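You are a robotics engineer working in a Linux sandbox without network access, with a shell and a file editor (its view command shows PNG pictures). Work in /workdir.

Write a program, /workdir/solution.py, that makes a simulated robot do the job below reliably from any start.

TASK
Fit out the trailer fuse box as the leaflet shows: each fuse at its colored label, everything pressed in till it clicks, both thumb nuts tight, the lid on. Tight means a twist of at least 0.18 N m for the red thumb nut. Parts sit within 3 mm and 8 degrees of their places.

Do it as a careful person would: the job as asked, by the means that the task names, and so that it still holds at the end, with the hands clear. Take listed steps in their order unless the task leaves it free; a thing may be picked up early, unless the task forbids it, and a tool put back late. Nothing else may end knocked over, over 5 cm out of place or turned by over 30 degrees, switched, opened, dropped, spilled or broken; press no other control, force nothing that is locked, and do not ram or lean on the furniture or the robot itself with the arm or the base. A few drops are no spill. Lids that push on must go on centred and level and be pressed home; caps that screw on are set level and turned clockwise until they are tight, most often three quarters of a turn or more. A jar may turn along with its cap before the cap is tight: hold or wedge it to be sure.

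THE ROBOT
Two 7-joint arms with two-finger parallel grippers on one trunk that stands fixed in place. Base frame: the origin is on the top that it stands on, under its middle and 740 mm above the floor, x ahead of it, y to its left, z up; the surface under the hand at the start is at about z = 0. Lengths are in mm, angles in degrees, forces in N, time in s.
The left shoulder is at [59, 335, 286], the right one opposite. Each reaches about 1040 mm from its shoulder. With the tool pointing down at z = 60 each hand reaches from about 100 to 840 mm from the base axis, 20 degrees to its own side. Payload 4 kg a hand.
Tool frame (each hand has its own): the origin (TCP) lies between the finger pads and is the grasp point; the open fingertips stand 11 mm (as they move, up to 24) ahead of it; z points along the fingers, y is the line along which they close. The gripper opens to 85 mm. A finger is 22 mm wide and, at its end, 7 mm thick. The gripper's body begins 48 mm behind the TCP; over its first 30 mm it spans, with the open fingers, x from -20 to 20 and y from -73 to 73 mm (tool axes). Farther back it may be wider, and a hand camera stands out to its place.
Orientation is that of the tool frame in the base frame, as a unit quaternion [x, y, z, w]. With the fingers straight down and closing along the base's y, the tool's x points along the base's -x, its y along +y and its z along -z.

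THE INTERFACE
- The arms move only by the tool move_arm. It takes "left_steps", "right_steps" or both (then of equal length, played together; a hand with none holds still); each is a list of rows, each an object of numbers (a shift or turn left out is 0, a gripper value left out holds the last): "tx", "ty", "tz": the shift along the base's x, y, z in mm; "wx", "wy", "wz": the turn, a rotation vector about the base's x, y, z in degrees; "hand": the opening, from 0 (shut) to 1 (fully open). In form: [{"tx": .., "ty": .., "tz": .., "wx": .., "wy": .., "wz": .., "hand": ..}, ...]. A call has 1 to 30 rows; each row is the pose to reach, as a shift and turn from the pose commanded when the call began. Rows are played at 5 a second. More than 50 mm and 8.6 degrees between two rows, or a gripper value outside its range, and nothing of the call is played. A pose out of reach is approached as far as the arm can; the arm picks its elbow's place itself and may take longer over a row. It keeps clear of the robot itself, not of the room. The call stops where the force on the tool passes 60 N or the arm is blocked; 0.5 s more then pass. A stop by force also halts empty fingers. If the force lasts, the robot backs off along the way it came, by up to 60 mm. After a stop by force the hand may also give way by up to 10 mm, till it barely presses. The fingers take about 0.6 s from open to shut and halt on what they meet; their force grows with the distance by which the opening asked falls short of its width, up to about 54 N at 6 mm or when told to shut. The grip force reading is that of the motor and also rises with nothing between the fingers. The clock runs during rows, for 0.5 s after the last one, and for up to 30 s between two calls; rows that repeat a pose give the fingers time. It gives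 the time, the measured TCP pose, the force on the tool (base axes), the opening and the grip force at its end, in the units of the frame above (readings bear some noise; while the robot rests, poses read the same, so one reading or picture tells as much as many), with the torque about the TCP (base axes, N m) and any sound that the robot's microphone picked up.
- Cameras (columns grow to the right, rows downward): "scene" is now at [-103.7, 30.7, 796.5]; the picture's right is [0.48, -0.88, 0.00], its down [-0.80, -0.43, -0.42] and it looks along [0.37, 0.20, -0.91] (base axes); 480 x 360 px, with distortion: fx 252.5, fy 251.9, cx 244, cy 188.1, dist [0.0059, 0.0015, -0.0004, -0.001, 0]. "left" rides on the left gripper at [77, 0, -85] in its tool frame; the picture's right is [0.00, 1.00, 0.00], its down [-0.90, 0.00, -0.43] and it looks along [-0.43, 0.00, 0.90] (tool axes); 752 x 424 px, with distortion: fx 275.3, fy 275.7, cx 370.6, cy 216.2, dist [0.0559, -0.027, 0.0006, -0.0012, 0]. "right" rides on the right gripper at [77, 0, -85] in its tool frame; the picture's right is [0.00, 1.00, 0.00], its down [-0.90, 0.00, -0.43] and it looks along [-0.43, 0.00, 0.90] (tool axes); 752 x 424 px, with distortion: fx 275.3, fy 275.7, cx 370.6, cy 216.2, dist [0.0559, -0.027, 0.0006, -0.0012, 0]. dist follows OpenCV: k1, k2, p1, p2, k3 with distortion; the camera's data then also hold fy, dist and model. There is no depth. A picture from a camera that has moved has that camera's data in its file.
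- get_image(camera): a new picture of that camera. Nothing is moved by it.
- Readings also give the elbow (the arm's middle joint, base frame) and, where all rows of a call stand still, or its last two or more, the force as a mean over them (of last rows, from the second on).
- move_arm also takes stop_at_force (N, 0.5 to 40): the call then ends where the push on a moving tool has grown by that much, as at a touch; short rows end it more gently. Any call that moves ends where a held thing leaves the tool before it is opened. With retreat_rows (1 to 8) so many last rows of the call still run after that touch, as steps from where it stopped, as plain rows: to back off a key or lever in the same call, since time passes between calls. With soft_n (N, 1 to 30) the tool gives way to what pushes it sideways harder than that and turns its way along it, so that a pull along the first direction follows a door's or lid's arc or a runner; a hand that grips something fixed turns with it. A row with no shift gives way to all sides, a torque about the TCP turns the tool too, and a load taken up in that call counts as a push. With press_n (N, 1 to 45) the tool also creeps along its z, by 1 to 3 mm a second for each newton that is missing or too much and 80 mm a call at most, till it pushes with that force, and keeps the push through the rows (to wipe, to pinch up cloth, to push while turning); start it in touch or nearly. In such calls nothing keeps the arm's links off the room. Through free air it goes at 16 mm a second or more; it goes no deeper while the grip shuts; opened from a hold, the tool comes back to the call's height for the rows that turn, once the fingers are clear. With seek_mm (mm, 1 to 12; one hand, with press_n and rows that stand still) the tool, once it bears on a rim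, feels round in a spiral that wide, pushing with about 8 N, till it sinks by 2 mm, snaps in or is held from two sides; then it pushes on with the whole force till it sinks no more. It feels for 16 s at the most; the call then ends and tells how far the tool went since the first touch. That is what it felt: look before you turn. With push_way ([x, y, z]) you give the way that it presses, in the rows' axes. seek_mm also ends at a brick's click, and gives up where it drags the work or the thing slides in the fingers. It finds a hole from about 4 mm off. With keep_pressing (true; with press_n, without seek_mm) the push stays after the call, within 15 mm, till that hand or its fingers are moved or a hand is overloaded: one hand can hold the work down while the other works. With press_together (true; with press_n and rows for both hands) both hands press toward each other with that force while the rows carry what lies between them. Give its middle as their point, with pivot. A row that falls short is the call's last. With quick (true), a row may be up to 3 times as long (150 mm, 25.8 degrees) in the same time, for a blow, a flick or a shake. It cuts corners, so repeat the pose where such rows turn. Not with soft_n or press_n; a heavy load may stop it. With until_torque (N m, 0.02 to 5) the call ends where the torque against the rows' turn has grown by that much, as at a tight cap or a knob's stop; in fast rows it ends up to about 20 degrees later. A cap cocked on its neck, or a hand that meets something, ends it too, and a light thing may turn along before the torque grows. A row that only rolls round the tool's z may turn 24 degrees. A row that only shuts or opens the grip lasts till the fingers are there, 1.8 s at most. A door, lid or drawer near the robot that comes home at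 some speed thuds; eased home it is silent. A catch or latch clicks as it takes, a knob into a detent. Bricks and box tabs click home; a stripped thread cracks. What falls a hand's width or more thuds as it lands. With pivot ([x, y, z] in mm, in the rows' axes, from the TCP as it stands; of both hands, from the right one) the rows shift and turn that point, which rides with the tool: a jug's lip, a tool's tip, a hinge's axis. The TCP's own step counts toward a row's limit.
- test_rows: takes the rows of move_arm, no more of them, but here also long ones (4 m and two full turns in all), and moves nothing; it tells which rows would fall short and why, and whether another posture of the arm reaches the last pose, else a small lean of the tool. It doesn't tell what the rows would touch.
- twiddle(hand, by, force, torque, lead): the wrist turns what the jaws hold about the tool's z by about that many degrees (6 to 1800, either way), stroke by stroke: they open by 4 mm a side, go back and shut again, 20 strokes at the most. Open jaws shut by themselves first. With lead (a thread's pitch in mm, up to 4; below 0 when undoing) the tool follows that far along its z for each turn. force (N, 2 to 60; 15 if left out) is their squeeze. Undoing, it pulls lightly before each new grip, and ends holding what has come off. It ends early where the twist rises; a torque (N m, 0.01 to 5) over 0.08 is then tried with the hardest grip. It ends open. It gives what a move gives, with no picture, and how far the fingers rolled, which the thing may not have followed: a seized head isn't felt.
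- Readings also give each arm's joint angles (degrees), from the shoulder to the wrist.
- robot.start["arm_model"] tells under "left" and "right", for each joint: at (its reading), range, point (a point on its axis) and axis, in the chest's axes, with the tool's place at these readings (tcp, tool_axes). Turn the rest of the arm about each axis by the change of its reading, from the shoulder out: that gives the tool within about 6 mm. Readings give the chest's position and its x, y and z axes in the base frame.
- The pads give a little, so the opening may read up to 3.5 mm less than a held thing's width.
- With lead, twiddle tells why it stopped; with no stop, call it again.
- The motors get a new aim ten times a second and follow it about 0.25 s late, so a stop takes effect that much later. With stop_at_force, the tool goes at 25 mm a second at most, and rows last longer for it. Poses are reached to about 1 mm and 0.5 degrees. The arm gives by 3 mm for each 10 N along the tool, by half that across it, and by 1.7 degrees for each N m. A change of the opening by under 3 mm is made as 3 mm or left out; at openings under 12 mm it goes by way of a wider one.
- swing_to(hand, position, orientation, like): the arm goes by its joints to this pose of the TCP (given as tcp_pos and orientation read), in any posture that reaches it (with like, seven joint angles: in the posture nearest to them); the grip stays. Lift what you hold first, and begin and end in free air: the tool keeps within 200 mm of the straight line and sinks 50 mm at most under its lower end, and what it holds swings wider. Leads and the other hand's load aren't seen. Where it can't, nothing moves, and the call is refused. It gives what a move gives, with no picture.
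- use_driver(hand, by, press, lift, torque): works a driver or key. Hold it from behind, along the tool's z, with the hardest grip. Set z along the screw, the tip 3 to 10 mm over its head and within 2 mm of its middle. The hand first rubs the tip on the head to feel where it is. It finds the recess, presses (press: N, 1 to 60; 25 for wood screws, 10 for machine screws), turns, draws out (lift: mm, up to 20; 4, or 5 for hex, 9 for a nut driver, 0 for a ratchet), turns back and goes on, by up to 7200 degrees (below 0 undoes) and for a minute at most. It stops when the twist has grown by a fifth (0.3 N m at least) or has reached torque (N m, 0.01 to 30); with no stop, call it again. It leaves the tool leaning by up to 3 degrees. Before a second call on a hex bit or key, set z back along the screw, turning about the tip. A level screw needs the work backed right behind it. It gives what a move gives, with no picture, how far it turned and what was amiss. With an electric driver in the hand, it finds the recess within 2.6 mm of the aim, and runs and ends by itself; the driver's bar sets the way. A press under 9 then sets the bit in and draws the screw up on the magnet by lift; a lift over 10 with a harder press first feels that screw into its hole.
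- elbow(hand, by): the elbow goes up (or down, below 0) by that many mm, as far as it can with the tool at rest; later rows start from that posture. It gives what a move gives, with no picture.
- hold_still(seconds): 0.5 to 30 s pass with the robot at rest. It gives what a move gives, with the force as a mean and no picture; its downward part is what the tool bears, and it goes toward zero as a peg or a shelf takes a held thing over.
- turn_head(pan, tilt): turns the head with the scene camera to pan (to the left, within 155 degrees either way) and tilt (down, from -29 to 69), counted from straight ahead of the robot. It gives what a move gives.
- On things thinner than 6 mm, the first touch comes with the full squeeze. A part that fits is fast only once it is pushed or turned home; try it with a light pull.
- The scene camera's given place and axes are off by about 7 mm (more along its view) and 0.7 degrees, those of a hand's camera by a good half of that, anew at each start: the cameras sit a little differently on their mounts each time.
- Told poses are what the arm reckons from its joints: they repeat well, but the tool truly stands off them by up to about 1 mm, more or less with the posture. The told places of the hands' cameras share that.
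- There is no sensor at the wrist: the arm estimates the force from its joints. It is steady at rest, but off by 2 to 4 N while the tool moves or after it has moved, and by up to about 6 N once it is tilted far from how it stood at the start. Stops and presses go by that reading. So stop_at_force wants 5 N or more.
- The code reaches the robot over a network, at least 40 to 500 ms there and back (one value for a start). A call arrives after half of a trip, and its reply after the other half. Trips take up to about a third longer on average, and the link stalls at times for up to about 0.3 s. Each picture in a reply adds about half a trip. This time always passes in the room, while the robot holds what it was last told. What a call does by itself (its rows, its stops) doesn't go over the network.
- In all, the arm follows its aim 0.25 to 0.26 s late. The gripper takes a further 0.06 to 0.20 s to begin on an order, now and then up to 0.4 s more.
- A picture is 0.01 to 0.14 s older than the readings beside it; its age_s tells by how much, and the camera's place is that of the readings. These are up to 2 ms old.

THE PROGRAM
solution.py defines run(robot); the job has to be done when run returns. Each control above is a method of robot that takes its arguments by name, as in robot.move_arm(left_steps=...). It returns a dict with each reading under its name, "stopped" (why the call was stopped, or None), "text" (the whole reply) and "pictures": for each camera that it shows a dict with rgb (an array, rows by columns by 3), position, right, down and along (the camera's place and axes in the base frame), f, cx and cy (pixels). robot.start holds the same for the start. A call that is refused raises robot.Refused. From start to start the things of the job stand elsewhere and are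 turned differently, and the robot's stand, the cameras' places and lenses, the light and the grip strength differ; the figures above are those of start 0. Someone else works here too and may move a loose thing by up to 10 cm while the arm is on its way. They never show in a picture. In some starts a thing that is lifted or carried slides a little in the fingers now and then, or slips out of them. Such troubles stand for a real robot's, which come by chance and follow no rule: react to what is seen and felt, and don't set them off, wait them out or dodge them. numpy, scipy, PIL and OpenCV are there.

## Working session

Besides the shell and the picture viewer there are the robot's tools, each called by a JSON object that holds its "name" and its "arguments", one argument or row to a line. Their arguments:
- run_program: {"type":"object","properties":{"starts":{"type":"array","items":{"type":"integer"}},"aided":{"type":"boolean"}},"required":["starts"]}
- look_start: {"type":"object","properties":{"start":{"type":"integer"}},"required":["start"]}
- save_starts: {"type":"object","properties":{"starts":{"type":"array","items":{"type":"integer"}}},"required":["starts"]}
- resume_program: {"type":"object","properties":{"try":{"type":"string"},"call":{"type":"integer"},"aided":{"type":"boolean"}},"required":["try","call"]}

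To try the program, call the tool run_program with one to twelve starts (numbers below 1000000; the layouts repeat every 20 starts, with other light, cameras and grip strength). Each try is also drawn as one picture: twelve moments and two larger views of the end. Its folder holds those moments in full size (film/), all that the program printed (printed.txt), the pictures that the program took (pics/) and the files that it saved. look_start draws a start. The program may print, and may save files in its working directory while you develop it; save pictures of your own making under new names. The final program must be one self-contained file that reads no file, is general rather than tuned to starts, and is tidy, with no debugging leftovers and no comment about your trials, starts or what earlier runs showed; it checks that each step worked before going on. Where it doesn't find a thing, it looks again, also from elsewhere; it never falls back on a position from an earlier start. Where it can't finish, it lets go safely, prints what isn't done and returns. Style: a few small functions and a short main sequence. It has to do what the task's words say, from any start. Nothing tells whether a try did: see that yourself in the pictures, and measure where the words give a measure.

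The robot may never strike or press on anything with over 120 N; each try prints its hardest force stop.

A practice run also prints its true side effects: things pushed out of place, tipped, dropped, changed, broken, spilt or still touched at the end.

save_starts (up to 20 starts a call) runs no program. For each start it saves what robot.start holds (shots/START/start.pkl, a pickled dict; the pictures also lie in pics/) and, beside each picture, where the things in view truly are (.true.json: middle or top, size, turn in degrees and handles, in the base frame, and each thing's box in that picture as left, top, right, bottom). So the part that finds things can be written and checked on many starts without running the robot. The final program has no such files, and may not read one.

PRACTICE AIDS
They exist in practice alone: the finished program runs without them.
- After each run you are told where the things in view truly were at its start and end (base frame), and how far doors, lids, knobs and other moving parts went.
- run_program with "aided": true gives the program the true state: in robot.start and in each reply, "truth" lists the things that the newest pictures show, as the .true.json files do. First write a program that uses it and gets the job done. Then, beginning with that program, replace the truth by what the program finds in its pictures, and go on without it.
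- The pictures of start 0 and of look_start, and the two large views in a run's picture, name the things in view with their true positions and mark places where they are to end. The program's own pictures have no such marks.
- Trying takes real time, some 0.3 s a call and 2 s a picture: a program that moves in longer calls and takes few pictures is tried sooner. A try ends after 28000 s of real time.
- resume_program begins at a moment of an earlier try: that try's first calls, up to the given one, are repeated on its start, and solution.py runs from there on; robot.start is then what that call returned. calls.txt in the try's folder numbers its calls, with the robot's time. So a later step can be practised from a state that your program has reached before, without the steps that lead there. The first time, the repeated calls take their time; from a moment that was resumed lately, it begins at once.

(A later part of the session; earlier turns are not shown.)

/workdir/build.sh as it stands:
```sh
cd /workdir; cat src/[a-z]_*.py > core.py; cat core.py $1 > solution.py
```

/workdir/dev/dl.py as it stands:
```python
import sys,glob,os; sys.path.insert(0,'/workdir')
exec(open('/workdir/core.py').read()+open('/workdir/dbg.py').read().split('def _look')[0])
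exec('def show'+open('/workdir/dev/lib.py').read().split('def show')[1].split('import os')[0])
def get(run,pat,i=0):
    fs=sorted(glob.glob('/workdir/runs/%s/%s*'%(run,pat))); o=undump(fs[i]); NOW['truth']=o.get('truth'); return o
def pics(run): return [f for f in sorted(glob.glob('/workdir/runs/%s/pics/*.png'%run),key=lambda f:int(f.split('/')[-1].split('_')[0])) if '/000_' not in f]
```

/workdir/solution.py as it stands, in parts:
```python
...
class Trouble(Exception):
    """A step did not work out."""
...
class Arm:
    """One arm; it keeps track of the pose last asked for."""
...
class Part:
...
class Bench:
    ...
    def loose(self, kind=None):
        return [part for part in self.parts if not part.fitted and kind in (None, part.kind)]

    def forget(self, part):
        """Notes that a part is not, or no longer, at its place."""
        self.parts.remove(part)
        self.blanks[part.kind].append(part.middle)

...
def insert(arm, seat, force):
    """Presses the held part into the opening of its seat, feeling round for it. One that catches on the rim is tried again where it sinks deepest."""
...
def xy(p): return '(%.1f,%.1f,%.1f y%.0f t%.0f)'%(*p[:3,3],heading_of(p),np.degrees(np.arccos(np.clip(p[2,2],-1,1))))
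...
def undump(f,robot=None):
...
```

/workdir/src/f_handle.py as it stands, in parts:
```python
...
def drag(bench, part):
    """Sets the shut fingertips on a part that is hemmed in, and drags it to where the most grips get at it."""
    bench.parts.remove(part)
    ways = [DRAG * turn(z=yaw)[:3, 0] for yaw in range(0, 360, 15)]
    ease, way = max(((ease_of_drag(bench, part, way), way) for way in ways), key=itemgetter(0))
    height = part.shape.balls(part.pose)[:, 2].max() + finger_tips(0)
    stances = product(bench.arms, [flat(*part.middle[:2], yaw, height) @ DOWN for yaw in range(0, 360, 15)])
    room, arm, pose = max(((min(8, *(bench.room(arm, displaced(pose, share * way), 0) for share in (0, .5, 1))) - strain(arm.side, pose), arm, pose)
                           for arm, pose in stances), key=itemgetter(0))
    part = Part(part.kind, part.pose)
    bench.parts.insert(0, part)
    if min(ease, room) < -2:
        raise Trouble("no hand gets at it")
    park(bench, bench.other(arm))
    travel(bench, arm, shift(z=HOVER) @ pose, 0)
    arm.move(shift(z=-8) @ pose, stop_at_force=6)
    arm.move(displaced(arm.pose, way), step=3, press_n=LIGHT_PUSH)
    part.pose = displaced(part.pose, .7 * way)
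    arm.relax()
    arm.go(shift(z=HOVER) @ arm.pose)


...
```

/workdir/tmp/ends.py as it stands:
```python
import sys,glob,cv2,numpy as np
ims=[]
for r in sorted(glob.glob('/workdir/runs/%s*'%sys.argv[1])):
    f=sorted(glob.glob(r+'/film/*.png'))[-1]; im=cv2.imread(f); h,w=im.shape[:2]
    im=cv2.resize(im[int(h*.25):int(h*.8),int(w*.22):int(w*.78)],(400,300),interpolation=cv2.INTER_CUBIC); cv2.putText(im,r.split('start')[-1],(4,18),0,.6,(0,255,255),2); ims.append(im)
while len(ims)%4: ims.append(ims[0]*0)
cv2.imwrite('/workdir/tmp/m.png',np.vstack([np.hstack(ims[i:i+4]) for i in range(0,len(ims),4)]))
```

{"name": "run_program", "arguments": {
  "starts": [317,337,300,301,302,303,304,305,306,307,308,309],
  "aided": true
}}

```text
start 317: the program ran to its end; ended at 2582 s after 1167 calls; force stops 0; side effects: none; picture: runs/054_start317/film.png
truly, at the start (base frame, mm): main fuse middle [317.0, -21.0, 29.0], turned 1.0 degrees; green blade fuse middle [371.0, -126.0, 27.0], turned -89.0 degrees; yellow blade fuse middle [472.0, -66.0, 19.0], turned -89.0 degrees; circuit breaker middle [417.0, -171.0, 32.0], turned -89.0 degrees; orange blade fuse middle [370.0, 12.0, 27.0], turned -89.0 degrees; blue blade fuse middle [415.0, -33.0, 27.0], turned -89.0 degrees; red blade fuse middle [370.0, -34.0, 27.0], turned -89.0 degrees; orange blade fuse middle [412.0, 137.0, 9.0], turned -66.0 degrees; yellow blade fuse middle [371.0, -80.0, 27.0], turned -89.0 degrees; green blade fuse middle [416.0, -125.0, 27.0], turned -89.0 degrees; circuit breaker middle [372.0, -172.0, 32.0], turned -89.0 degrees; plug-in relay middle [295.0, 133.0, 18.0], turned 96.0 degrees; turn signal flasher middle [294.0, -244.0, 14.0], turned -68.0 degrees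; plug-in relay middle [463.0, 129.0, 14.0], turned -8.0 degrees; plug-in relay middle [366.0, 72.0, 15.0], turned -112.0 degrees; red thumb nut middle [318.0, -111.0, 32.0], turned -89.0 degrees
truly, at the end (base frame, mm): main fuse middle [349.0, 121.0, 36.0], turned -90.0 degrees; green blade fuse middle [344.0, 350.0, 40.0], turned -90.0 degrees; yellow blade fuse middle [303.0, 270.0, 40.0], turned -90.0 degrees; circuit breaker middle [303.0, 190.0, 45.0], turned -90.0 degrees; orange blade fuse middle [344.0, 230.0, 40.0], turned -90.0 degrees; blue blade fuse middle [344.0, 190.0, 40.0], turned -90.0 degrees; orange blade fuse middle [303.0, 310.0, 40.0], turned 90.0 degrees; yellow blade fuse middle [344.0, 310.0, 40.0], turned -90.0 degrees; green blade fuse middle [303.0, 230.0, 40.0], turned -90.0 degrees; circuit breaker middle [344.0, 270.0, 45.0], turned -90.0 degrees; plug-in relay middle [395.0, 244.0, 43.0], turned -90.0 degrees; turn signal flasher middle [396.0, 296.0, 45.0], turned -90.0 degrees; plug-in relay middle [396.0, 192.0, 43.0], turned -90.0 degrees; plug-in relay middle [396.0, 348.0, 43.0], turned -90.0 degrees; red thumb nut middle [381.0, 120.0, 41.0], turned -115.0 degrees; red thumb nut middle [319.0, 120.0, 41.0], turned -155.0 degrees
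orange at (-47, 40): it isn't where it should be
orange at (-47, 40): the fingers met something on their way
orange at (-47, 40): it isn't where it should be
yellow at (-47, 0): it isn't where it should be
thumb nut at (-31, -150): stopped (right hand): the held thing left the tool; the commanded pose is now the measured one

start 337: the program ran to its end; ended at 2209 s after 977 calls; force stops 1, the hardest at 60 N; side effects: none; picture: runs/054_start337/film.png
truly, at the start (base frame, mm): main fuse middle [317.0, -21.0, 29.0], turned 1.0 degrees; green blade fuse middle [371.0, -126.0, 27.0], turned -89.0 degrees; yellow blade fuse middle [472.0, -66.0, 19.0], turned -89.0 degrees; circuit breaker middle [417.0, -171.0, 32.0], turned -89.0 degrees; orange blade fuse middle [370.0, 12.0, 27.0], turned -89.0 degrees; blue blade fuse middle [415.0, -33.0, 27.0], turned -89.0 degrees; red blade fuse middle [370.0, -34.0, 27.0], turned -89.0 degrees; orange blade fuse middle [412.0, 137.0, 9.0], turned -66.0 degrees; yellow blade fuse middle [371.0, -80.0, 27.0], turned -89.0 degrees; green blade fuse middle [416.0, -125.0, 27.0], turned -89.0 degrees; circuit breaker middle [372.0, -172.0, 32.0], turned -89.0 degrees; plug-in relay middle [295.0, 133.0, 18.0], turned 96.0 degrees; turn signal flasher middle [294.0, -244.0, 14.0], turned -68.0 degrees; plug-in relay middle [463.0, 129.0, 14.0], turned -8.0 degrees; plug-in relay middle [366.0, 72.0, 15.0], turned -112.0 degrees; red thumb nut middle [318.0, -111.0, 32.0], turned -89.0 degrees
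truly, at the end (base frame, mm): main fuse middle [350.0, 120.0, 36.0], turned 90.0 degrees; green blade fuse middle [344.0, 351.0, 40.0], turned 90.0 degrees; yellow blade fuse middle [303.0, 270.0, 40.0], turned -90.0 degrees; circuit breaker middle [303.0, 190.0, 45.0], turned -90.0 degrees; orange blade fuse middle [344.0, 230.0, 40.0], turned -90.0 degrees; blue blade fuse middle [344.0, 190.0, 40.0], turned -90.0 degrees; orange blade fuse middle [303.0, 310.0, 40.0], turned 90.0 degrees; yellow blade fuse middle [344.0, 311.0, 40.0], turned -90.0 degrees; green blade fuse middle [303.0, 230.0, 40.0], turned 90.0 degrees; circuit breaker middle [344.0, 270.0, 45.0], turned -90.0 degrees; plug-in relay middle [396.0, 244.0, 43.0], turned -90.0 degrees; turn signal flasher middle [396.0, 296.0, 45.0], turned -90.0 degrees; plug-in relay middle [396.0, 192.0, 43.0], turned -90.0 degrees; plug-in relay middle [396.0, 348.0, 43.0], turned -90.0 degrees; red thumb nut middle [381.0, 120.0, 41.0], turned -115.0 degrees; red thumb nut middle [319.0, 120.0, 41.0], turned -120.0 degrees

start 300: the program ran to its end; ended at 1983 s after 1020 calls; force stops 0; side effects: none; picture: runs/054_start300/film.png
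truly, at the start (base frame, mm): main fuse middle [207.0, -10.0, 29.0], turned 0.0 degrees; green blade fuse middle [260.0, -116.0, 27.0], turned -90.0 degrees; yellow blade fuse middle [305.0, -70.0, 27.0], turned -90.0 degrees; circuit breaker middle [305.0, -162.0, 32.0], turned -90.0 degrees; orange blade fuse middle [347.0, 69.0, 5.0], turned 92.0 degrees; blue blade fuse middle [410.0, -9.0, 5.0], turned 178.0 degrees; red blade fuse middle [260.0, -24.0, 27.0], turned -90.0 degrees; orange blade fuse middle [305.0, 22.0, 27.0], turned -90.0 degrees; yellow blade fuse middle [260.0, -70.0, 27.0], turned -90.0 degrees; green blade fuse middle [305.0, -116.0, 27.0], turned -90.0 degrees; circuit breaker middle [260.0, -162.0, 32.0], turned -90.0 degrees; plug-in relay middle [385.0, -240.0, 14.0], turned -127.0 degrees; turn signal flasher middle [423.0, -130.0, 14.0], turned -4.0 degrees; plug-in relay middle [417.0, -69.0, 14.0], turned -15.0 degrees; plug-in relay middle [398.0, 166.0, 14.0], turned -31.0 degrees; red thumb nut middle [207.0, -100.0, 32.0], turned -90.0 degrees
truly, at the end (base frame, mm): main fuse middle [250.0, 121.0, 36.0], turned -90.0 degrees; green blade fuse middle [244.0, 350.0, 40.0], turned -90.0 degrees; circuit breaker middle [203.0, 190.0, 45.0], turned -90.0 degrees; blue blade fuse middle [244.0, 190.0, 40.0], turned 90.0 degrees; orange blade fuse middle [244.0, 230.0, 40.0], turned -90.0 degrees; yellow blade fuse middle [244.0, 310.0, 40.0], turned -90.0 degrees; green blade fuse middle [203.0, 230.0, 40.0], turned -90.0 degrees; circuit breaker middle [244.0, 270.0, 45.0], turned -90.0 degrees; plug-in relay middle [296.0, 349.0, 43.0], turned -90.0 degrees; turn signal flasher middle [296.0, 296.0, 45.0], turned -89.0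 degrees; plug-in relay middle [295.0, 244.0, 43.0], turned -90.0 degrees; plug-in relay middle [296.0, 192.0, 43.0], turned -90.0 degrees; red thumb nut middle [281.0, 120.0, 41.0], turned -116.0 degrees; red thumb nut middle [219.0, 120.0, 41.0], turned 8.0 degrees; fuse box lid middle [250.0, 270.0, 53.0], turned 90.0 degrees
flasher at (47, 26): it doesn't click

start 301: the program ran to its end; ended at 2221 s after 1088 calls; force stops 0; side effects: none; picture: runs/054_start301/film.png
truly, at the start (base frame, mm): main fuse middle [207.0, -10.0, 29.0], turned 0.0 degrees; green blade fuse middle [260.0, -116.0, 27.0], turned -90.0 degrees; yellow blade fuse middle [305.0, -70.0, 27.0], turned -90.0 degrees; circuit breaker middle [305.0, -162.0, 32.0], turned -90.0 degrees; orange blade fuse middle [251.0, 117.0, 9.0], turned 0.0 degrees; blue blade fuse middle [305.0, -24.0, 27.0], turned -90.0 degrees; red blade fuse middle [260.0, -24.0, 27.0], turned -90.0 degrees; orange blade fuse middle [392.0, 140.0, 5.0], turned 152.0 degrees; yellow blade fuse middle [260.0, -70.0, 27.0], turned -90.0 degrees; green blade fuse middle [305.0, -116.0, 27.0], turned -90.0 degrees; circuit breaker middle [260.0, -162.0, 32.0], turned -90.0 degrees; plug-in relay middle [320.0, -239.0, 14.0], turned 127.0 degrees; turn signal flasher middle [151.0, -184.0, 14.0], turned -76.0 degrees; plug-in relay middle [129.0, 74.0, 14.0], turned -33.0 degrees; plug-in relay middle [302.0, 87.0, 18.0], turned 87.0 degrees; red thumb nut middle [207.0, -100.0, 32.0], turned -90.0 degrees
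truly, at the end (base frame, mm): main fuse middle [251.0, 121.0, 36.0], turned -90.0 degrees; green blade fuse middle [244.0, 350.0, 40.0], turned -90.0 degrees; yellow blade fuse middle [203.0, 270.0, 40.0], turned -90.0 degrees; circuit breaker middle [203.0, 190.0, 45.0], turned -90.0 degrees; orange blade fuse middle [244.0, 230.0, 40.0], turned 90.0 degrees; blue blade fuse middle [244.0, 190.0, 40.0], turned -90.0 degrees; red blade fuse middle [203.0, 350.0, 40.0], turned -90.0 degrees; orange blade fuse middle [203.0, 310.0, 40.0], turned 90.0 degrees; yellow blade fuse middle [244.0, 310.0, 40.0], turned -90.0 degrees; green blade fuse middle [203.0, 230.0, 40.0], turned -90.0 degrees; circuit breaker middle [244.0, 270.0, 45.0], turned -90.0 degrees; plug-in relay middle [296.0, 192.0, 43.0], turned -90.0 degrees; turn signal flasher middle [296.0, 296.0, 45.0], turned -90.0 degrees; plug-in relay middle [296.0, 349.0, 43.0], turned -90.0 degrees; plug-in relay middle [296.0, 244.0, 43.0], turned -90.0 degrees; red thumb nut middle [281.0, 120.0, 41.0], turned -105.0 degrees
flasher at (47, 26): it isn't where it should be

start 302: the program ran to its end; ended at 2196 s after 1084 calls; force stops 0; side effects: none; picture: runs/054_start302/film.png
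truly, at the start (base frame, mm): main fuse middle [307.0, -10.0, 29.0], turned 0.0 degrees; green blade fuse middle [360.0, -116.0, 27.0], turned -90.0 degrees; yellow blade fuse middle [405.0, -70.0, 27.0], turned -90.0 degrees; circuit breaker middle [405.0, -162.0, 32.0], turned -90.0 degrees; orange blade fuse middle [360.0, 22.0, 27.0], turned -90.0 degrees; blue blade fuse middle [614.0, -24.0, 5.0], turned 122.0 degrees; red blade fuse middle [360.0, -24.0, 27.0], turned -90.0 degrees; orange blade fuse middle [485.0, 188.0, 5.0], turned -98.0 degrees; yellow blade fuse middle [360.0, -70.0, 27.0], turned -90.0 degrees; green blade fuse middle [405.0, -116.0, 27.0], turned -90.0 degrees; circuit breaker middle [360.0, -162.0, 32.0], turned -90.0 degrees; plug-in relay middle [543.0, 2.0, 14.0], turned 127.0 degrees; turn signal flasher middle [251.0, -86.0, 14.0], turned -69.0 degrees; plug-in relay middle [356.0, 97.0, 18.0], turned 88.0 degrees; plug-in relay middle [340.0, -222.0, 14.0], turned -52.0 degrees; red thumb nut middle [307.0, -100.0, 32.0], turned -90.0 degrees
truly, at the end (base frame, mm): main fuse middle [349.0, 119.0, 36.0], turned 90.0 degrees; green blade fuse middle [344.0, 350.0, 40.0], turned 90.0 degrees; yellow blade fuse middle [303.0, 270.0, 40.0], turned -90.0 degrees; circuit breaker middle [303.0, 190.0, 45.0], turned -90.0 degrees; orange blade fuse middle [344.0, 230.0, 40.0], turned -90.0 degrees; blue blade fuse middle [344.0, 190.0, 40.0], turned 90.0 degrees; red blade fuse middle [303.0, 350.0, 40.0], turned -90.0 degrees; orange blade fuse middle [303.0, 310.0, 40.0], turned 90.0 degrees; yellow blade fuse middle [344.0, 310.0, 40.0], turned -90.0 degrees; green blade fuse middle [303.0, 230.0, 40.0], turned -90.0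 degrees; circuit breaker middle [344.0, 270.0, 45.0], turned -90.0 degrees; plug-in relay middle [396.0, 244.0, 43.0], turned -90.0 degrees; turn signal flasher middle [396.0, 296.0, 45.0], turned -90.0 degrees; plug-in relay middle [396.0, 348.0, 43.0], turned -90.0 degrees; plug-in relay middle [396.0, 192.0, 43.0], turned -90.0 degrees; red thumb nut middle [381.0, 120.0, 41.0], turned -117.0 degrees
flasher at (47, 26): it doesn't click
relay at (47, -78): stopped (right hand): the held thing left the tool; the commanded pose is now the measured one
relay at (47, -78): no hand gets at it

start 303: the program ran to its end; ended at 2480 s after 1078 calls; force stops 0; side effects: none; picture: runs/054_start303/film.png
truly, at the start (base frame, mm): main fuse middle [307.0, -10.0, 29.0], turned 0.0 degrees; green blade fuse middle [360.0, -116.0, 27.0], turned -90.0 degrees; yellow blade fuse middle [405.0, -70.0, 27.0], turned -90.0 degrees; circuit breaker middle [405.0, -162.0, 32.0], turned -90.0 degrees; orange blade fuse middle [389.0, 77.0, 7.0], turned 43.0 degrees; blue blade fuse middle [462.0, -45.0, 20.0], turned 90.0 degrees; red blade fuse middle [360.0, -24.0, 27.0], turned -90.0 degrees; orange blade fuse middle [487.0, 141.0, 5.0], turned 67.0 degrees; yellow blade fuse middle [360.0, -70.0, 27.0], turned -90.0 degrees; green blade fuse middle [640.0, -43.0, 5.0], turned 15.0 degrees; circuit breaker middle [360.0, -162.0, 32.0], turned -90.0 degrees; plug-in relay middle [254.0, -66.0, 14.0], turned 66.0 degrees; turn signal flasher middle [214.0, 47.0, 14.0], turned 115.0 degrees; plug-in relay middle [397.0, -243.0, 14.0], turned -29.0 degrees; plug-in relay middle [303.0, 89.0, 18.0], turned -93.0 degrees; red thumb nut middle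 [307.0, -100.0, 32.0], turned -90.0 degrees
truly, at the end (base frame, mm): main fuse middle [350.0, 120.0, 36.0], turned 90.0 degrees; green blade fuse middle [344.0, 350.0, 40.0], turned 90.0 degrees; yellow blade fuse middle [303.0, 270.0, 40.0], turned 90.0 degrees; circuit breaker middle [303.0, 190.0, 45.0], turned -90.0 degrees; orange blade fuse middle [303.0, 310.0, 40.0], turned 90.0 degrees; yellow blade fuse middle [344.0, 310.0, 40.0], turned 90.0 degrees; green blade fuse middle [303.0, 230.0, 40.0], turned 90.0 degrees; circuit breaker middle [344.0, 270.0, 45.0], turned -90.0 degrees; plug-in relay middle [396.0, 244.0, 43.0], turned -90.0 degrees; turn signal flasher middle [396.0, 296.0, 45.0], turned -89.0 degrees; plug-in relay middle [396.0, 348.0, 43.0], turned -90.0 degrees; plug-in relay middle [396.0, 192.0, 43.0], turned -90.0 degrees; red thumb nut middle [381.0, 120.0, 41.0], turned -108.0 degrees; red thumb nut middle [319.0, 120.0, 41.0], turned -117.0 degrees; fuse box lid middle [350.0, 270.0, 53.0], turned 90.0 degrees

start 304: the program ran to its end; ended at 1834 s after 967 calls; force stops 0; side effects: none; picture: runs/054_start304/film.png
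truly, at the start (base frame, mm): main fuse middle [206.0, -21.0, 29.0], turned -2.0 degrees; green blade fuse middle [254.0, -129.0, 27.0], turned -92.0 degrees; yellow blade fuse middle [301.0, -85.0, 27.0], turned -92.0 degrees; circuit breaker middle [298.0, -177.0, 32.0], turned -92.0 degrees; orange blade fuse middle [260.0, 9.0, 27.0], turned -92.0 degrees; blue blade fuse middle [303.0, -39.0, 27.0], turned -92.0 degrees; red blade fuse middle [258.0, -37.0, 27.0], turned -92.0 degrees; orange blade fuse middle [250.0, 87.0, 9.0], turned -58.0 degrees; yellow blade fuse middle [256.0, -83.0, 27.0], turned -92.0 degrees; green blade fuse middle [299.0, -131.0, 27.0], turned -92.0 degrees; circuit breaker middle [253.0, -175.0, 32.0], turned -92.0 degrees; plug-in relay middle [437.0, -171.0, 14.0], turned 174.0 degrees; turn signal flasher middle [338.0, 69.0, 14.0], turned 180.0 degrees; plug-in relay middle [118.0, 51.0, 14.0], turned 119.0 degrees; plug-in relay middle [126.0, 101.0, 14.0], turned 75.0 degrees; red thumb nut middle [202.0, -111.0, 32.0], turned -92.0 degrees
truly, at the end (base frame, mm): main fuse middle [251.0, 121.0, 36.0], turned -90.0 degrees; green blade fuse middle [244.0, 350.0, 40.0], turned -90.0 degrees; yellow blade fuse middle [203.0, 270.0, 40.0], turned -90.0 degrees; circuit breaker middle [203.0, 190.0, 45.0], turned -90.0 degrees; orange blade fuse middle [244.0, 230.0, 40.0], turned -90.0 degrees; blue blade fuse middle [244.0, 190.0, 40.0], turned -90.0 degrees; red blade fuse middle [203.0, 350.0, 40.0], turned -90.0 degrees; orange blade fuse middle [203.0, 310.0, 40.0], turned 90.0 degrees; yellow blade fuse middle [244.0, 310.0, 40.0], turned -90.0 degrees; green blade fuse middle [203.0, 230.0, 40.0], turned -90.0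 degrees; circuit breaker middle [244.0, 270.0, 45.0], turned -90.0 degrees; plug-in relay middle [296.0, 192.0, 43.0], turned -90.0 degrees; turn signal flasher middle [296.0, 296.0, 45.0], turned -89.0 degrees; plug-in relay middle [296.0, 244.0, 44.0], turned -90.0 degrees; plug-in relay middle [296.0, 348.0, 43.0], turned -90.0 degrees; red thumb nut middle [281.0, 120.0, 41.0], turned -70.0 degrees

start 305: the program ran to its end; ended at 2135 s after 1098 calls; force stops 0; side effects: none; picture: runs/054_start305/film.png
truly, at the start (base frame, mm): main fuse middle [307.0, -60.0, 29.0], turned 0.0 degrees; green blade fuse middle [360.0, -166.0, 27.0], turned -90.0 degrees; yellow blade fuse middle [405.0, -120.0, 27.0], turned -90.0 degrees; circuit breaker middle [405.0, -212.0, 32.0], turned -90.0 degrees; orange blade fuse middle [364.0, 92.0, 12.0], turned -74.0 degrees; blue blade fuse middle [463.0, -27.0, 21.0], turned 97.0 degrees; red blade fuse middle [360.0, -74.0, 27.0], turned -90.0 degrees; orange blade fuse middle [434.0, 45.0, 9.0], turned -163.0 degrees; yellow blade fuse middle [360.0, -120.0, 27.0], turned -90.0 degrees; green blade fuse middle [610.0, -138.0, 5.0], turned 154.0 degrees; circuit breaker middle [360.0, -212.0, 32.0], turned -90.0 degrees; plug-in relay middle [443.0, -276.0, 14.0], turned 22.0 degrees; turn signal flasher middle [237.0, -155.0, 14.0], turned 62.0 degrees; plug-in relay middle [467.0, 215.0, 14.0], turned -61.0 degrees; plug-in relay middle [444.0, 126.0, 17.0], turned 0.0 degrees; red thumb nut middle [307.0, -150.0, 32.0], turned -90.0 degrees
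truly, at the end (base frame, mm): main fuse middle [351.0, 70.0, 36.0], turned -90.0 degrees; green blade fuse middle [344.0, 300.0, 40.0], turned -90.0 degrees; yellow blade fuse middle [303.0, 220.0, 40.0], turned -90.0 degrees; circuit breaker middle [303.0, 140.0, 45.0], turned -90.0 degrees; orange blade fuse middle [303.0, 260.0, 40.0], turned 90.0 degrees; blue blade fuse middle [344.0, 140.0, 40.0], turned 90.0 degrees; red blade fuse middle [303.0, 300.0, 40.0], turned -90.0 degrees; orange blade fuse middle [344.0, 180.0, 40.0], turned 90.0 degrees; yellow blade fuse middle [344.0, 260.0, 41.0], turned -90.0 degrees; green blade fuse middle [303.0, 180.0, 40.0], turned 90.0 degrees; circuit breaker middle [344.0, 220.0, 45.0], turned -90.0 degrees; plug-in relay middle [395.0, 142.0, 43.0], turned -90.0 degrees; turn signal flasher middle [396.0, 246.0, 45.0], turned -90.0 degrees; plug-in relay middle [396.0, 194.0, 44.0], turned -90.0 degrees; plug-in relay middle [396.0, 298.0, 43.0], turned -90.0 degrees; red thumb nut middle [319.0, 70.0, 41.0], turned -124.0 degrees
orange at (-47, 40): stopped (right hand): the held thing left the tool; the commanded pose is now the measured one
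thumb nut at (31, -150): it isn't where it should be

start 306: the program ran to its end; ended at 2056 s after 1059 calls; force stops 0; side effects: none; picture: runs/054_start306/film.png
truly, at the start (base frame, mm): main fuse middle [307.0, -10.0, 29.0], turned 0.0 degrees; green blade fuse middle [360.0, -116.0, 27.0], turned -90.0 degrees; yellow blade fuse middle [405.0, -70.0, 27.0], turned -90.0 degrees; circuit breaker middle [405.0, -162.0, 32.0], turned -90.0 degrees; orange blade fuse middle [367.0, 70.0, 5.0], turned -2.0 degrees; blue blade fuse middle [582.0, 21.0, 5.0], turned -52.0 degrees; red blade fuse middle [360.0, -24.0, 27.0], turned -90.0 degrees; orange blade fuse middle [489.0, 82.0, 5.0], turned -26.0 degrees; yellow blade fuse middle [360.0, -70.0, 27.0], turned -90.0 degrees; green blade fuse middle [405.0, -116.0, 27.0], turned -90.0 degrees; circuit breaker middle [360.0, -162.0, 32.0], turned -90.0 degrees; plug-in relay middle [240.0, 71.0, 14.0], turned 56.0 degrees; turn signal flasher middle [549.0, -62.0, 14.0], turned 145.0 degrees; plug-in relay middle [469.0, 265.0, 14.0], turned -177.0 degrees; plug-in relay middle [382.0, -242.0, 14.0], turned 89.0 degrees; red thumb nut middle [307.0, -100.0, 32.0], turned -90.0 degrees
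truly, at the end (base frame, mm): main fuse middle [349.0, 121.0, 36.0], turned -90.0 degrees; circuit breaker middle [303.0, 190.0, 45.0], turned -90.0 degrees; circuit breaker middle [344.0, 270.0, 45.0], turned -90.0 degrees; plug-in relay middle [396.0, 348.0, 44.0], turned -90.0 degrees; turn signal flasher middle [396.0, 296.0, 45.0], turned -89.0 degrees; plug-in relay middle [395.0, 244.0, 43.0], turned -90.0 degrees; plug-in relay middle [396.0, 192.0, 44.0], turned -90.0 degrees; red thumb nut middle [381.0, 120.0, 41.0], turned -109.0 degrees; red thumb nut middle [319.0, 120.0, 41.0], turned -116.0 degrees; fuse box lid middle [350.0, 270.0, 53.0], turned 90.0 degrees

start 307: the program ran to its end; ended at 2175 s after 1021 calls; force stops 0; side effects: none; picture: runs/054_start307/film.png
truly, at the start (base frame, mm): main fuse middle [307.0, -10.0, 29.0], turned 0.0 degrees; green blade fuse middle [360.0, -116.0, 27.0], turned -90.0 degrees; yellow blade fuse middle [405.0, -70.0, 27.0], turned -90.0 degrees; circuit breaker middle [405.0, -162.0, 32.0], turned -90.0 degrees; orange blade fuse middle [392.0, 78.0, 7.0], turned -93.0 degrees; blue blade fuse middle [405.0, -24.0, 27.0], turned -90.0 degrees; red blade fuse middle [360.0, -24.0, 27.0], turned -90.0 degrees; orange blade fuse middle [488.0, 80.0, 5.0], turned -107.0 degrees; yellow blade fuse middle [360.0, -70.0, 27.0], turned -90.0 degrees; green blade fuse middle [405.0, -116.0, 27.0], turned -90.0 degrees; circuit breaker middle [360.0, -162.0, 32.0], turned -90.0 degrees; plug-in relay middle [311.0, -216.0, 14.0], turned 13.0 degrees; turn signal flasher middle [541.0, -92.0, 14.0], turned -12.0 degrees; plug-in relay middle [351.0, 140.0, 18.0], turned -51.0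 degrees; plug-in relay middle [247.0, -82.0, 14.0], turned 6.0 degrees; red thumb nut middle [307.0, -100.0, 32.0], turned -90.0 degrees
truly, at the end (base frame, mm): main fuse middle [350.0, 120.0, 36.0], turned -90.0 degrees; green blade fuse middle [344.0, 350.0, 40.0], turned -90.0 degrees; yellow blade fuse middle [303.0, 270.0, 40.0], turned -90.0 degrees; circuit breaker middle [303.0, 190.0, 45.0], turned -90.0 degrees; orange blade fuse middle [303.0, 310.0, 40.0], turned 90.0 degrees; blue blade fuse middle [344.0, 190.0, 40.0], turned -90.0 degrees; red blade fuse middle [303.0, 350.0, 41.0], turned 90.0 degrees; orange blade fuse middle [344.0, 230.0, 40.0], turned 90.0 degrees; yellow blade fuse middle [344.0, 310.0, 40.0], turned 90.0 degrees; green blade fuse middle [303.0, 230.0, 40.0], turned -90.0 degrees; circuit breaker middle [344.0, 270.0, 45.0], turned -90.0 degrees; plug-in relay middle [396.0, 348.0, 43.0], turned -90.0 degrees; turn signal flasher middle [396.0, 296.0, 45.0], turned -90.0 degrees; plug-in relay middle [396.0, 192.0, 43.0], turned -90.0 degrees; plug-in relay middle [396.0, 244.0, 43.0], turned -90.0 degrees; red thumb nut middle [381.0, 120.0, 41.0], turned -134.0 degrees
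relay at (47, -78): it isn't where it should be
orange at (-6, -40): it isn't where it should be

start 308: the program ran to its end; ended at 2289 s after 1135 calls; force stops 0; side effects: none; picture: runs/054_start308/film.png
truly, at the start (base frame, mm): main fuse middle [212.0, -395.0, 29.0], turned 17.0 degrees; green blade fuse middle [293.0, -480.0, 27.0], turned -73.0 degrees; yellow blade fuse middle [370.0, -393.0, 19.0], turned -73.0 degrees; circuit breaker middle [350.0, -511.0, 32.0], turned -73.0 degrees; orange blade fuse middle [341.0, -235.0, 5.0], turned 88.0 degrees; blue blade fuse middle [523.0, -358.0, 5.0], turned 132.0 degrees; red blade fuse middle [267.0, -392.0, 27.0], turned -73.0 degrees; orange blade fuse middle [500.0, -225.0, 5.0], turned 64.0 degrees; yellow blade fuse middle [280.0, -436.0, 27.0], turned -73.0 degrees; green blade fuse middle [337.0, -467.0, 27.0], turned -73.0 degrees; circuit breaker middle [307.0, -524.0, 32.0], turned -73.0 degrees; plug-in relay middle [448.0, -448.0, 14.0], turned -148.0 degrees; turn signal flasher middle [422.0, -571.0, 15.0], turned -117.0 degrees; plug-in relay middle [468.0, -217.0, 14.0], turned -34.0 degrees; plug-in relay middle [452.0, -82.0, 14.0], turned -153.0 degrees; red thumb nut middle [238.0, -481.0, 32.0], turned -73.0 degrees
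truly, at the end (base frame, mm): main fuse middle [351.0, -181.0, 36.0], turned 90.0 degrees; green blade fuse middle [344.0, 50.0, 40.0], turned 90.0 degrees; yellow blade fuse middle [303.0, -30.0, 40.0], turned 90.0 degrees; circuit breaker middle [303.0, -110.0, 45.0], turned 90.0 degrees; orange blade fuse middle [303.0, 10.0, 40.0], turned 90.0 degrees; blue blade fuse middle [344.0, -110.0, 40.0], turned 90.0 degrees; red blade fuse middle [303.0, 50.0, 40.0], turned -90.0 degrees; orange blade fuse middle [344.0, -70.0, 40.0], turned 90.0 degrees; yellow blade fuse middle [344.0, 10.0, 40.0], turned 90.0 degrees; green blade fuse middle [303.0, -70.0, 40.0], turned 90.0 degrees; circuit breaker middle [344.0, -30.0, 45.0], turned 90.0 degrees; plug-in relay middle [396.0, -56.0, 43.0], turned -90.0 degrees; turn signal flasher middle [396.0, -4.0, 45.0], turned -89.0 degrees; plug-in relay middle [396.0, -108.0, 43.0], turned -90.0 degrees; plug-in relay middle [396.0, 48.0, 43.0], turned -90.0 degrees; red thumb nut middle [319.0, -180.0, 41.0], turned 86.0 degrees
thumb nut at (-31, -150): it isn't where it should be

start 309: the program ran to its end; ended at 2122 s after 1015 calls; force stops 0; side effects: none; picture: runs/054_start309/film.png
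truly, at the start (base frame, mm): main fuse middle [307.0, -410.0, 29.0], turned 0.0 degrees; green blade fuse middle [360.0, -516.0, 27.0], turned -90.0 degrees; yellow blade fuse middle [405.0, -470.0, 27.0], turned -90.0 degrees; circuit breaker middle [405.0, -562.0, 32.0], turned -90.0 degrees; orange blade fuse middle [360.0, -378.0, 27.0], turned -90.0 degrees; blue blade fuse middle [538.0, -392.0, 5.0], turned 174.0 degrees; red blade fuse middle [360.0, -424.0, 27.0], turned -90.0 degrees; orange blade fuse middle [410.0, -328.0, 6.0], turned -144.0 degrees; yellow blade fuse middle [360.0, -470.0, 27.0], turned -90.0 degrees; green blade fuse middle [459.0, -492.0, 19.0], turned 90.0 degrees; circuit breaker middle [360.0, -562.0, 32.0], turned -90.0 degrees; plug-in relay middle [246.0, -598.0, 14.0], turned 146.0 degrees; turn signal flasher middle [212.0, -432.0, 14.0], turned 7.0 degrees; plug-in relay middle [230.0, -156.0, 14.0], turned -109.0 degrees; plug-in relay middle [318.0, -658.0, 14.0], turned -139.0 degrees; red thumb nut middle [307.0, -500.0, 32.0], turned -90.0 degrees
truly, at the end (base frame, mm): main fuse middle [351.0, -280.0, 36.0], turned -91.0 degrees; green blade fuse middle [344.0, -49.0, 40.0], turned 90.0 degrees; yellow blade fuse middle [303.0, -130.0, 40.0], turned 90.0 degrees; circuit breaker middle [303.0, -210.0, 45.0], turned 90.0 degrees; orange blade fuse middle [344.0, -170.0, 40.0], turned -90.0 degrees; blue blade fuse middle [344.0, -209.0, 40.0], turned 90.0 degrees; red blade fuse middle [303.0, -50.0, 40.0], turned -90.0 degrees; orange blade fuse middle [303.0, -90.0, 40.0], turned 90.0 degrees; yellow blade fuse middle [344.0, -90.0, 40.0], turned 90.0 degrees; green blade fuse middle [303.0, -170.0, 40.0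], turned -90.0 degrees; circuit breaker middle [344.0, -130.0, 45.0], turned 90.0 degrees; plug-in relay middle [396.0, -208.0, 43.0], turned -90.0 degrees; turn signal flasher middle [396.0, -104.0, 45.0], turned -89.0 degrees; plug-in relay middle [396.0, -155.0, 43.0], turned -90.0 degrees; plug-in relay middle [396.0, -51.0, 43.0], turned -90.0 degrees; red thumb nut middle [381.0, -280.0, 41.0], turned -68.0 degrees
```

```bash
cd /workdir && cp old/solution_052.py solution.py; python tmp/ends.py 054; W=130 ./ev 054 | grep -v "isn't where" | head -90; grep -B3 -A2 "STOP.*60" runs/054_start337/log.txt | sed 's/  */ /g' | cut -c1-200 | head -12
```

```text
== 054_start300 END call 1020 clock 1983.0 cpu 177
1 flasher #175 n26 False [1.3 -0. -2.4] F [3.7 1.5 53.9] 
1 flasher > push_home 
1 flasher #200 n17 True [0.5 0. 1.3] F [-0.7 -0.5 27. ] 
== 054_start301 END call 1088 clock 2221.4 cpu 156
== 054_start302 END call 1084 clock 2196.4 cpu 163
1 flasher #200 n30 False [0. -0.1 -3.4] F [1.8 -0.8 56.5] 
1 flasher > push_home 
1 flasher #225 n17 True [-0.6 0.1 1.2] F [-3.8 -0.7 24.8] 
3 relay > drag ('relay', 'est [-56 -12 20] y-173 t180 | err [-250.8 155.4 5.5] true y165.0 t90')
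3 relay ! drag no hand gets at it
== 054_start303 END call 1078 clock 2479.8 cpu 151
== 054_start304 END call 967 clock 1833.8 cpu 114
== 054_start305 END call 1098 clock 2134.9 cpu 158
10 orange ! set_down stopped (right hand): the held thing left the tool
== 054_start306 END call 1059 clock 2056.3 cpu 127
      2 10 orange #656 n36 False [0. 0. 3.1] F [-1.7 -2.6 42. ] STOP the arm was blocked
10 orange #679 n21 False [0. -0.2 2.5] F [-1.1 -4.1 22.4] 
10 orange #704 n23 True [0.1 0.1 0.3] F [-0.1 0.9 21.4] 
== 054_start307 END call 1021 clock 2174.6 cpu 147
== 054_start308 END call 1135 clock 2288.6 cpu 156
== 054_start309 END call 1015 clock 2121.7 cpu 130
== 054_start317 END call 1167 clock 2581.8 cpu 175
10 orange ! pick the fingers met something on their way
== 054_start337 END call 977 clock 2208.5 cpu 163
5 yellow #389 n23 True [0.5 -0.3 -0.1] F [-0.5 -2.1 45.7] STOP the force on the tool passed its limit a 
10 orange > drag ('orange', 'est [411 137 9] y73 t90 | err [-1.2 0.1 -0.5] true y-66.0 t90')
```

View /workdir/tmp/m.png

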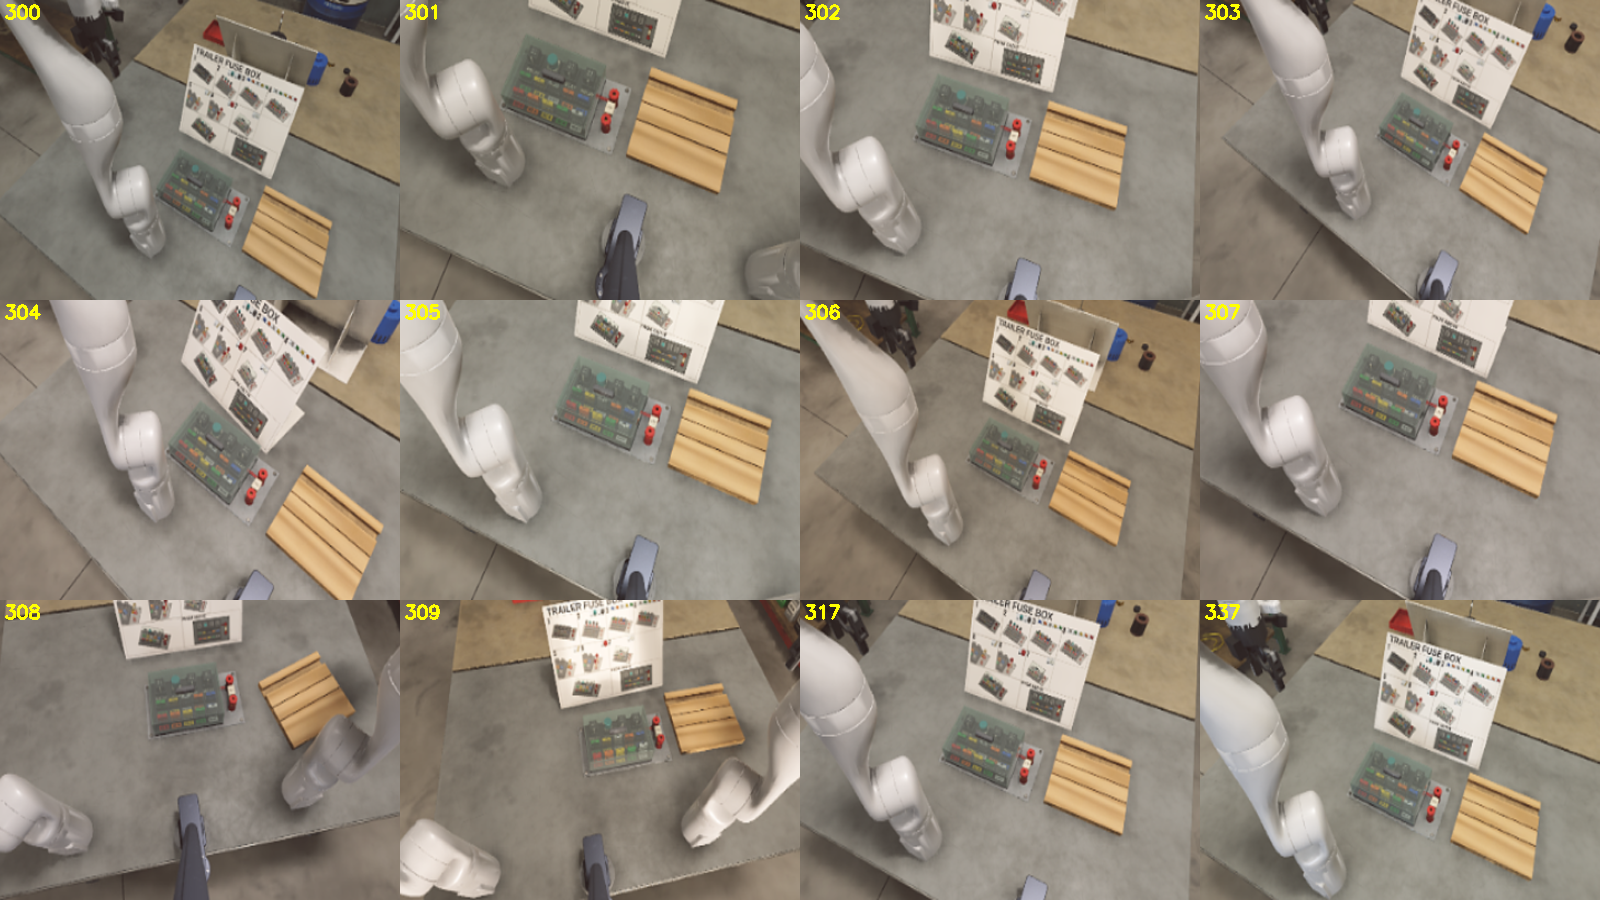

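```bash
cd /workdir && W=150 ./lg 054_start302 3 3 '^STEP\| ! \|< measure\|< plan_\|< pick\|> drag\|> survey\|< take_stock\|> recover\|> examine\|< recognise\|STOP.*left' | head -60
```

```text
STEP 3 relay at (47, -78) call 307 clock 636.6 cpu 108
 > examine 
 < recognise ('relay', '0.40', '(346.0,-225.2,14.0 y55 t90)')
 < measure ('relay', True, 'est [339 -222 14] y55 t90 | err [-1. -0.1 0. ] true y-52.0 t90')
 < take_stock ('relay', ['(346.0,-225.2,14.0 y55 t90)', '(-71.3,40.7,16.0 y111 t89)'])
 < plan_pick None
 < plan_shift ('right', 'shift', (39.0), (55.0), '(337.0,-225.0,30.0 y55 t165)')
 < pick right shift grip [-5.5 -16. 7.5] est [340 -222 65] y52 t90 | err [0.1 -0.3 -0.4] true y-16.0 t90
 < plan_pick ('right', 'hand over', (47.0), '(190.0,-5.0,29.0 y90 t180)')
 > examine 
 < recognise ('relay', '0.40', '(191.8,-7.2,14.0 y1 t90)')
 < measure ('relay', True, 'est [190 0 14] y1 t90 | err [0.1 0.2 0. ] true y-104.0 t90')
 < take_stock ('relay', ['(191.8,-7.2,14.0 y1 t90)', '(-71.3,40.7,16.0 y111 t89)'])
 < plan_pick ('right', 'hand over', (47.0), '(190.2,-4.8,29.0 y91 t180)')
 < pick right hand over grip [-1.5 -14.8 2.6] est [190 1 64] y1 t90 | err [-0.1 -0.3 -0.5] true y129.0 t90
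 #350 737s swing r n0 -> [225.2 10.7 135.8] F [0.3 0.9 -1.1] w 0.0 STOP the held thing left the tool
 ! travel stopped (right hand): the held thing left the tool
 ! hand_over stopped (right hand): the held thing left the tool
 > recover 
 < recognise ('relay', '0.08', '(262.6,12.3,14.0 y-18 t90)')
 < recognise ('relay', '0.20', '(68.1,8.2,11.4 y-70 t60)')
 < recognise ('relay', '0.53', '(187.6,-166.1,14.0 y-95 t90)')
 < take_stock ('relay', ['(-71.3,40.7,16.0 y111 t89)', '(187.6,-166.1,14.0 y-95 t90)'])
 > examine 
 ! travel there is no free way for the arm
 ! travel there is no free way for the arm
 < recognise ('relay', '0.27', '(-71.1,34.8,28.1 y-164 t175)')
 < measure ('relay', False, 'est [-64 42 16] y111 t89 | err [-258.7 209. 2.4] true y165.0 t90')
 < recognise ('relay', '0.26', '(-60.7,0.7,20.4 y121 t97)')
 < recognise ('relay', '0.32', '(-70.0,44.2,28.4 y-151 t166)')
 < recognise ('relay', '0.36', '(-57.3,-11.8,27.0 y-173 t180)')
 < take_stock ('relay', ['(187.6,-166.1,14.0 y-95 t90)', '(-57.3,-11.8,27.0 y-173 t180)'])
 < recognise ('relay', '0.36', '(-57.3,-11.8,27.0 y-173 t180)')
 < measure ('relay', True, 'est [-56 -12 20] y-173 t180 | err [-250.8 155.4 5.5] true y165.0 t90')
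 < plan_pick None
 < plan_shift None
 > drag ('relay', 'est [-56 -12 20] y-173 t180 | err [-250.8 155.4 5.5] true y165.0 t90')
 ! drag no hand gets at it
 > recover 
 > examine 
 > examine 
 < recognise ('relay', '0.38', '(187.3,-167.4,14.0 y-94 t90)')
 < measure ('relay', True, 'est [195 -166 14] y-94 t90 | err [-0.1 0.6 0. ] true y165.0 t90')
 < take_stock ('relay', ['(187.3,-167.4,14.0 y-94 t90)'])
 < plan_pick ('left', 'hand over', (47.0), '(189.9,-166.1,29.0 y-4 t180)')
 < pick left hand over grip [-1.5 -15.2 2.7] est [195 -166 64] y-96 t90 | err [0.3 -0.4 0.6] true y-101.0 t90
```

```bash
cd /workdir && python - <<'E'
p='src/f_handle.py'; s=open(p).read()
s=s.replace('''and drags it to where the most grips get at it."""
    bench.parts.remove(part)
''','''and drags it to where the most grips get at it."""
    bench.forget(part)
''')
s=s.replace('''    part = Part(part.kind, part.pose)
    bench.parts.insert(0, part)
    if min(ease, room) < -2:
        raise Trouble("no hand gets at it")
''','''    if min(ease, room) < -2:
        raise Trouble("no hand gets at it")
    part = Part(part.kind, part.pose)
    bench.parts.insert(0, part)
''')
open(p,'w').write(s)
E
sh build.sh "" && cp solution.py old/solution_055.py && cp -r src old/src11 && sed -n '/^def ease_of_drag/,/^def fetch/p' solution.py && awk 'length>150' solution.py | wc -l && cat > tmp/t16.py <<'E'
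exec(open('/workdir/dev/dl.py').read())
for k in ('park','travel'): globals()[k]=lambda bench,arm,*a,k=k: print(' ',k,arm.side,a and xy(a[0]))
Arm.move=lambda s,*a,**k: None; Arm.relax=lambda s:None
for f in sorted(glob.glob('runs/054_start*/a_*_drag.pk')):
    o=undump(f); b=o['bench']; part=o['args'][1]; print(f)
    try: drag(b,part)
    except Trouble as t: print('  trouble',t)
    print(' ',[xy(p.pose) for p in b.loose(part.kind)])
E
python tmp/t16.py
```

```text
def ease_of_drag(bench, part, way):
    """How many grips would get at a part after it has slid some way; below zero, how deep it would run into something."""
    gap = min(bench.gap(part.shape.balls(displaced(part.pose, share * way + (0, 0, 3)))) for share in (.3, .6, 1))
    return gap if gap < 0 else len(pick_options(bench, replace(part, pose=displaced(part.pose, way)), shifting_grips(part.kind), .2))


def drag(bench, part):
    """Sets the shut fingertips on a part that is hemmed in, and drags it to where the most grips get at it."""
    bench.forget(part)
    ways = [DRAG * turn(z=yaw)[:3, 0] for yaw in range(0, 360, 15)]
    ease, way = max(((ease_of_drag(bench, part, way), way) for way in ways), key=itemgetter(0))
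    height = part.shape.balls(part.pose)[:, 2].max() + finger_tips(0)
    stances = product(bench.arms, [flat(*part.middle[:2], yaw, height) @ DOWN for yaw in range(0, 360, 15)])
    room, arm, pose = max(((min(8, *(bench.room(arm, displaced(pose, share * way), 0) for share in (0, .5, 1))) - strain(arm.side, pose), arm, pose)
                           for arm, pose in stances), key=itemgetter(0))
    if min(ease, room) < -2:
        raise Trouble("no hand gets at it")
    part = Part(part.kind, part.pose)
    bench.parts.insert(0, part)
    park(bench, bench.other(arm))
    travel(bench, arm, shift(z=HOVER) @ pose, 0)
    arm.move(shift(z=-8) @ pose, stop_at_force=6)
    arm.move(displaced(arm.pose, way), step=3, press_n=LIGHT_PUSH)
    part.pose = displaced(part.pose, .7 * way)
    arm.relax()
    arm.go(shift(z=HOVER) @ arm.pose)


def take(bench, kind, seats):
    """Picks up a part of a kind. If no hand gets at it, it picks up a neighbour that is in the way, or else drags the part clear."""
    wanted = find(bench, kind)
    plan, around = plan_pick(bench, wanted, seats), np.r_[wanted.middle, 20][None]
    for part in sorted(bench.loose(), key=lambda part: norm(part.middle - wanted.middle)):
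        if part.shape.gap(around, part.pose) < 30:
            if not part.measured:
                return examine(bench, part)
            plan = plan or len(part.tried) < 4 and plan_shift(bench, part)
            if plan:
                return pick(bench, plan[0], part, *plan[1:])
    drag(bench, wanted)


def fetch(bench, kind, seats):
0
runs/054_start302/a_0370_drag.pk
  trouble no hand gets at it
  ['(187.6,-166.1,14.0 y-95 t90)']
runs/054_start337/a_0540_drag.pk
  park left ()
  travel right (405.3,134.7,86.6 y120 t180)
  ['(432.2,121.6,8.5 y73 t90)']
```

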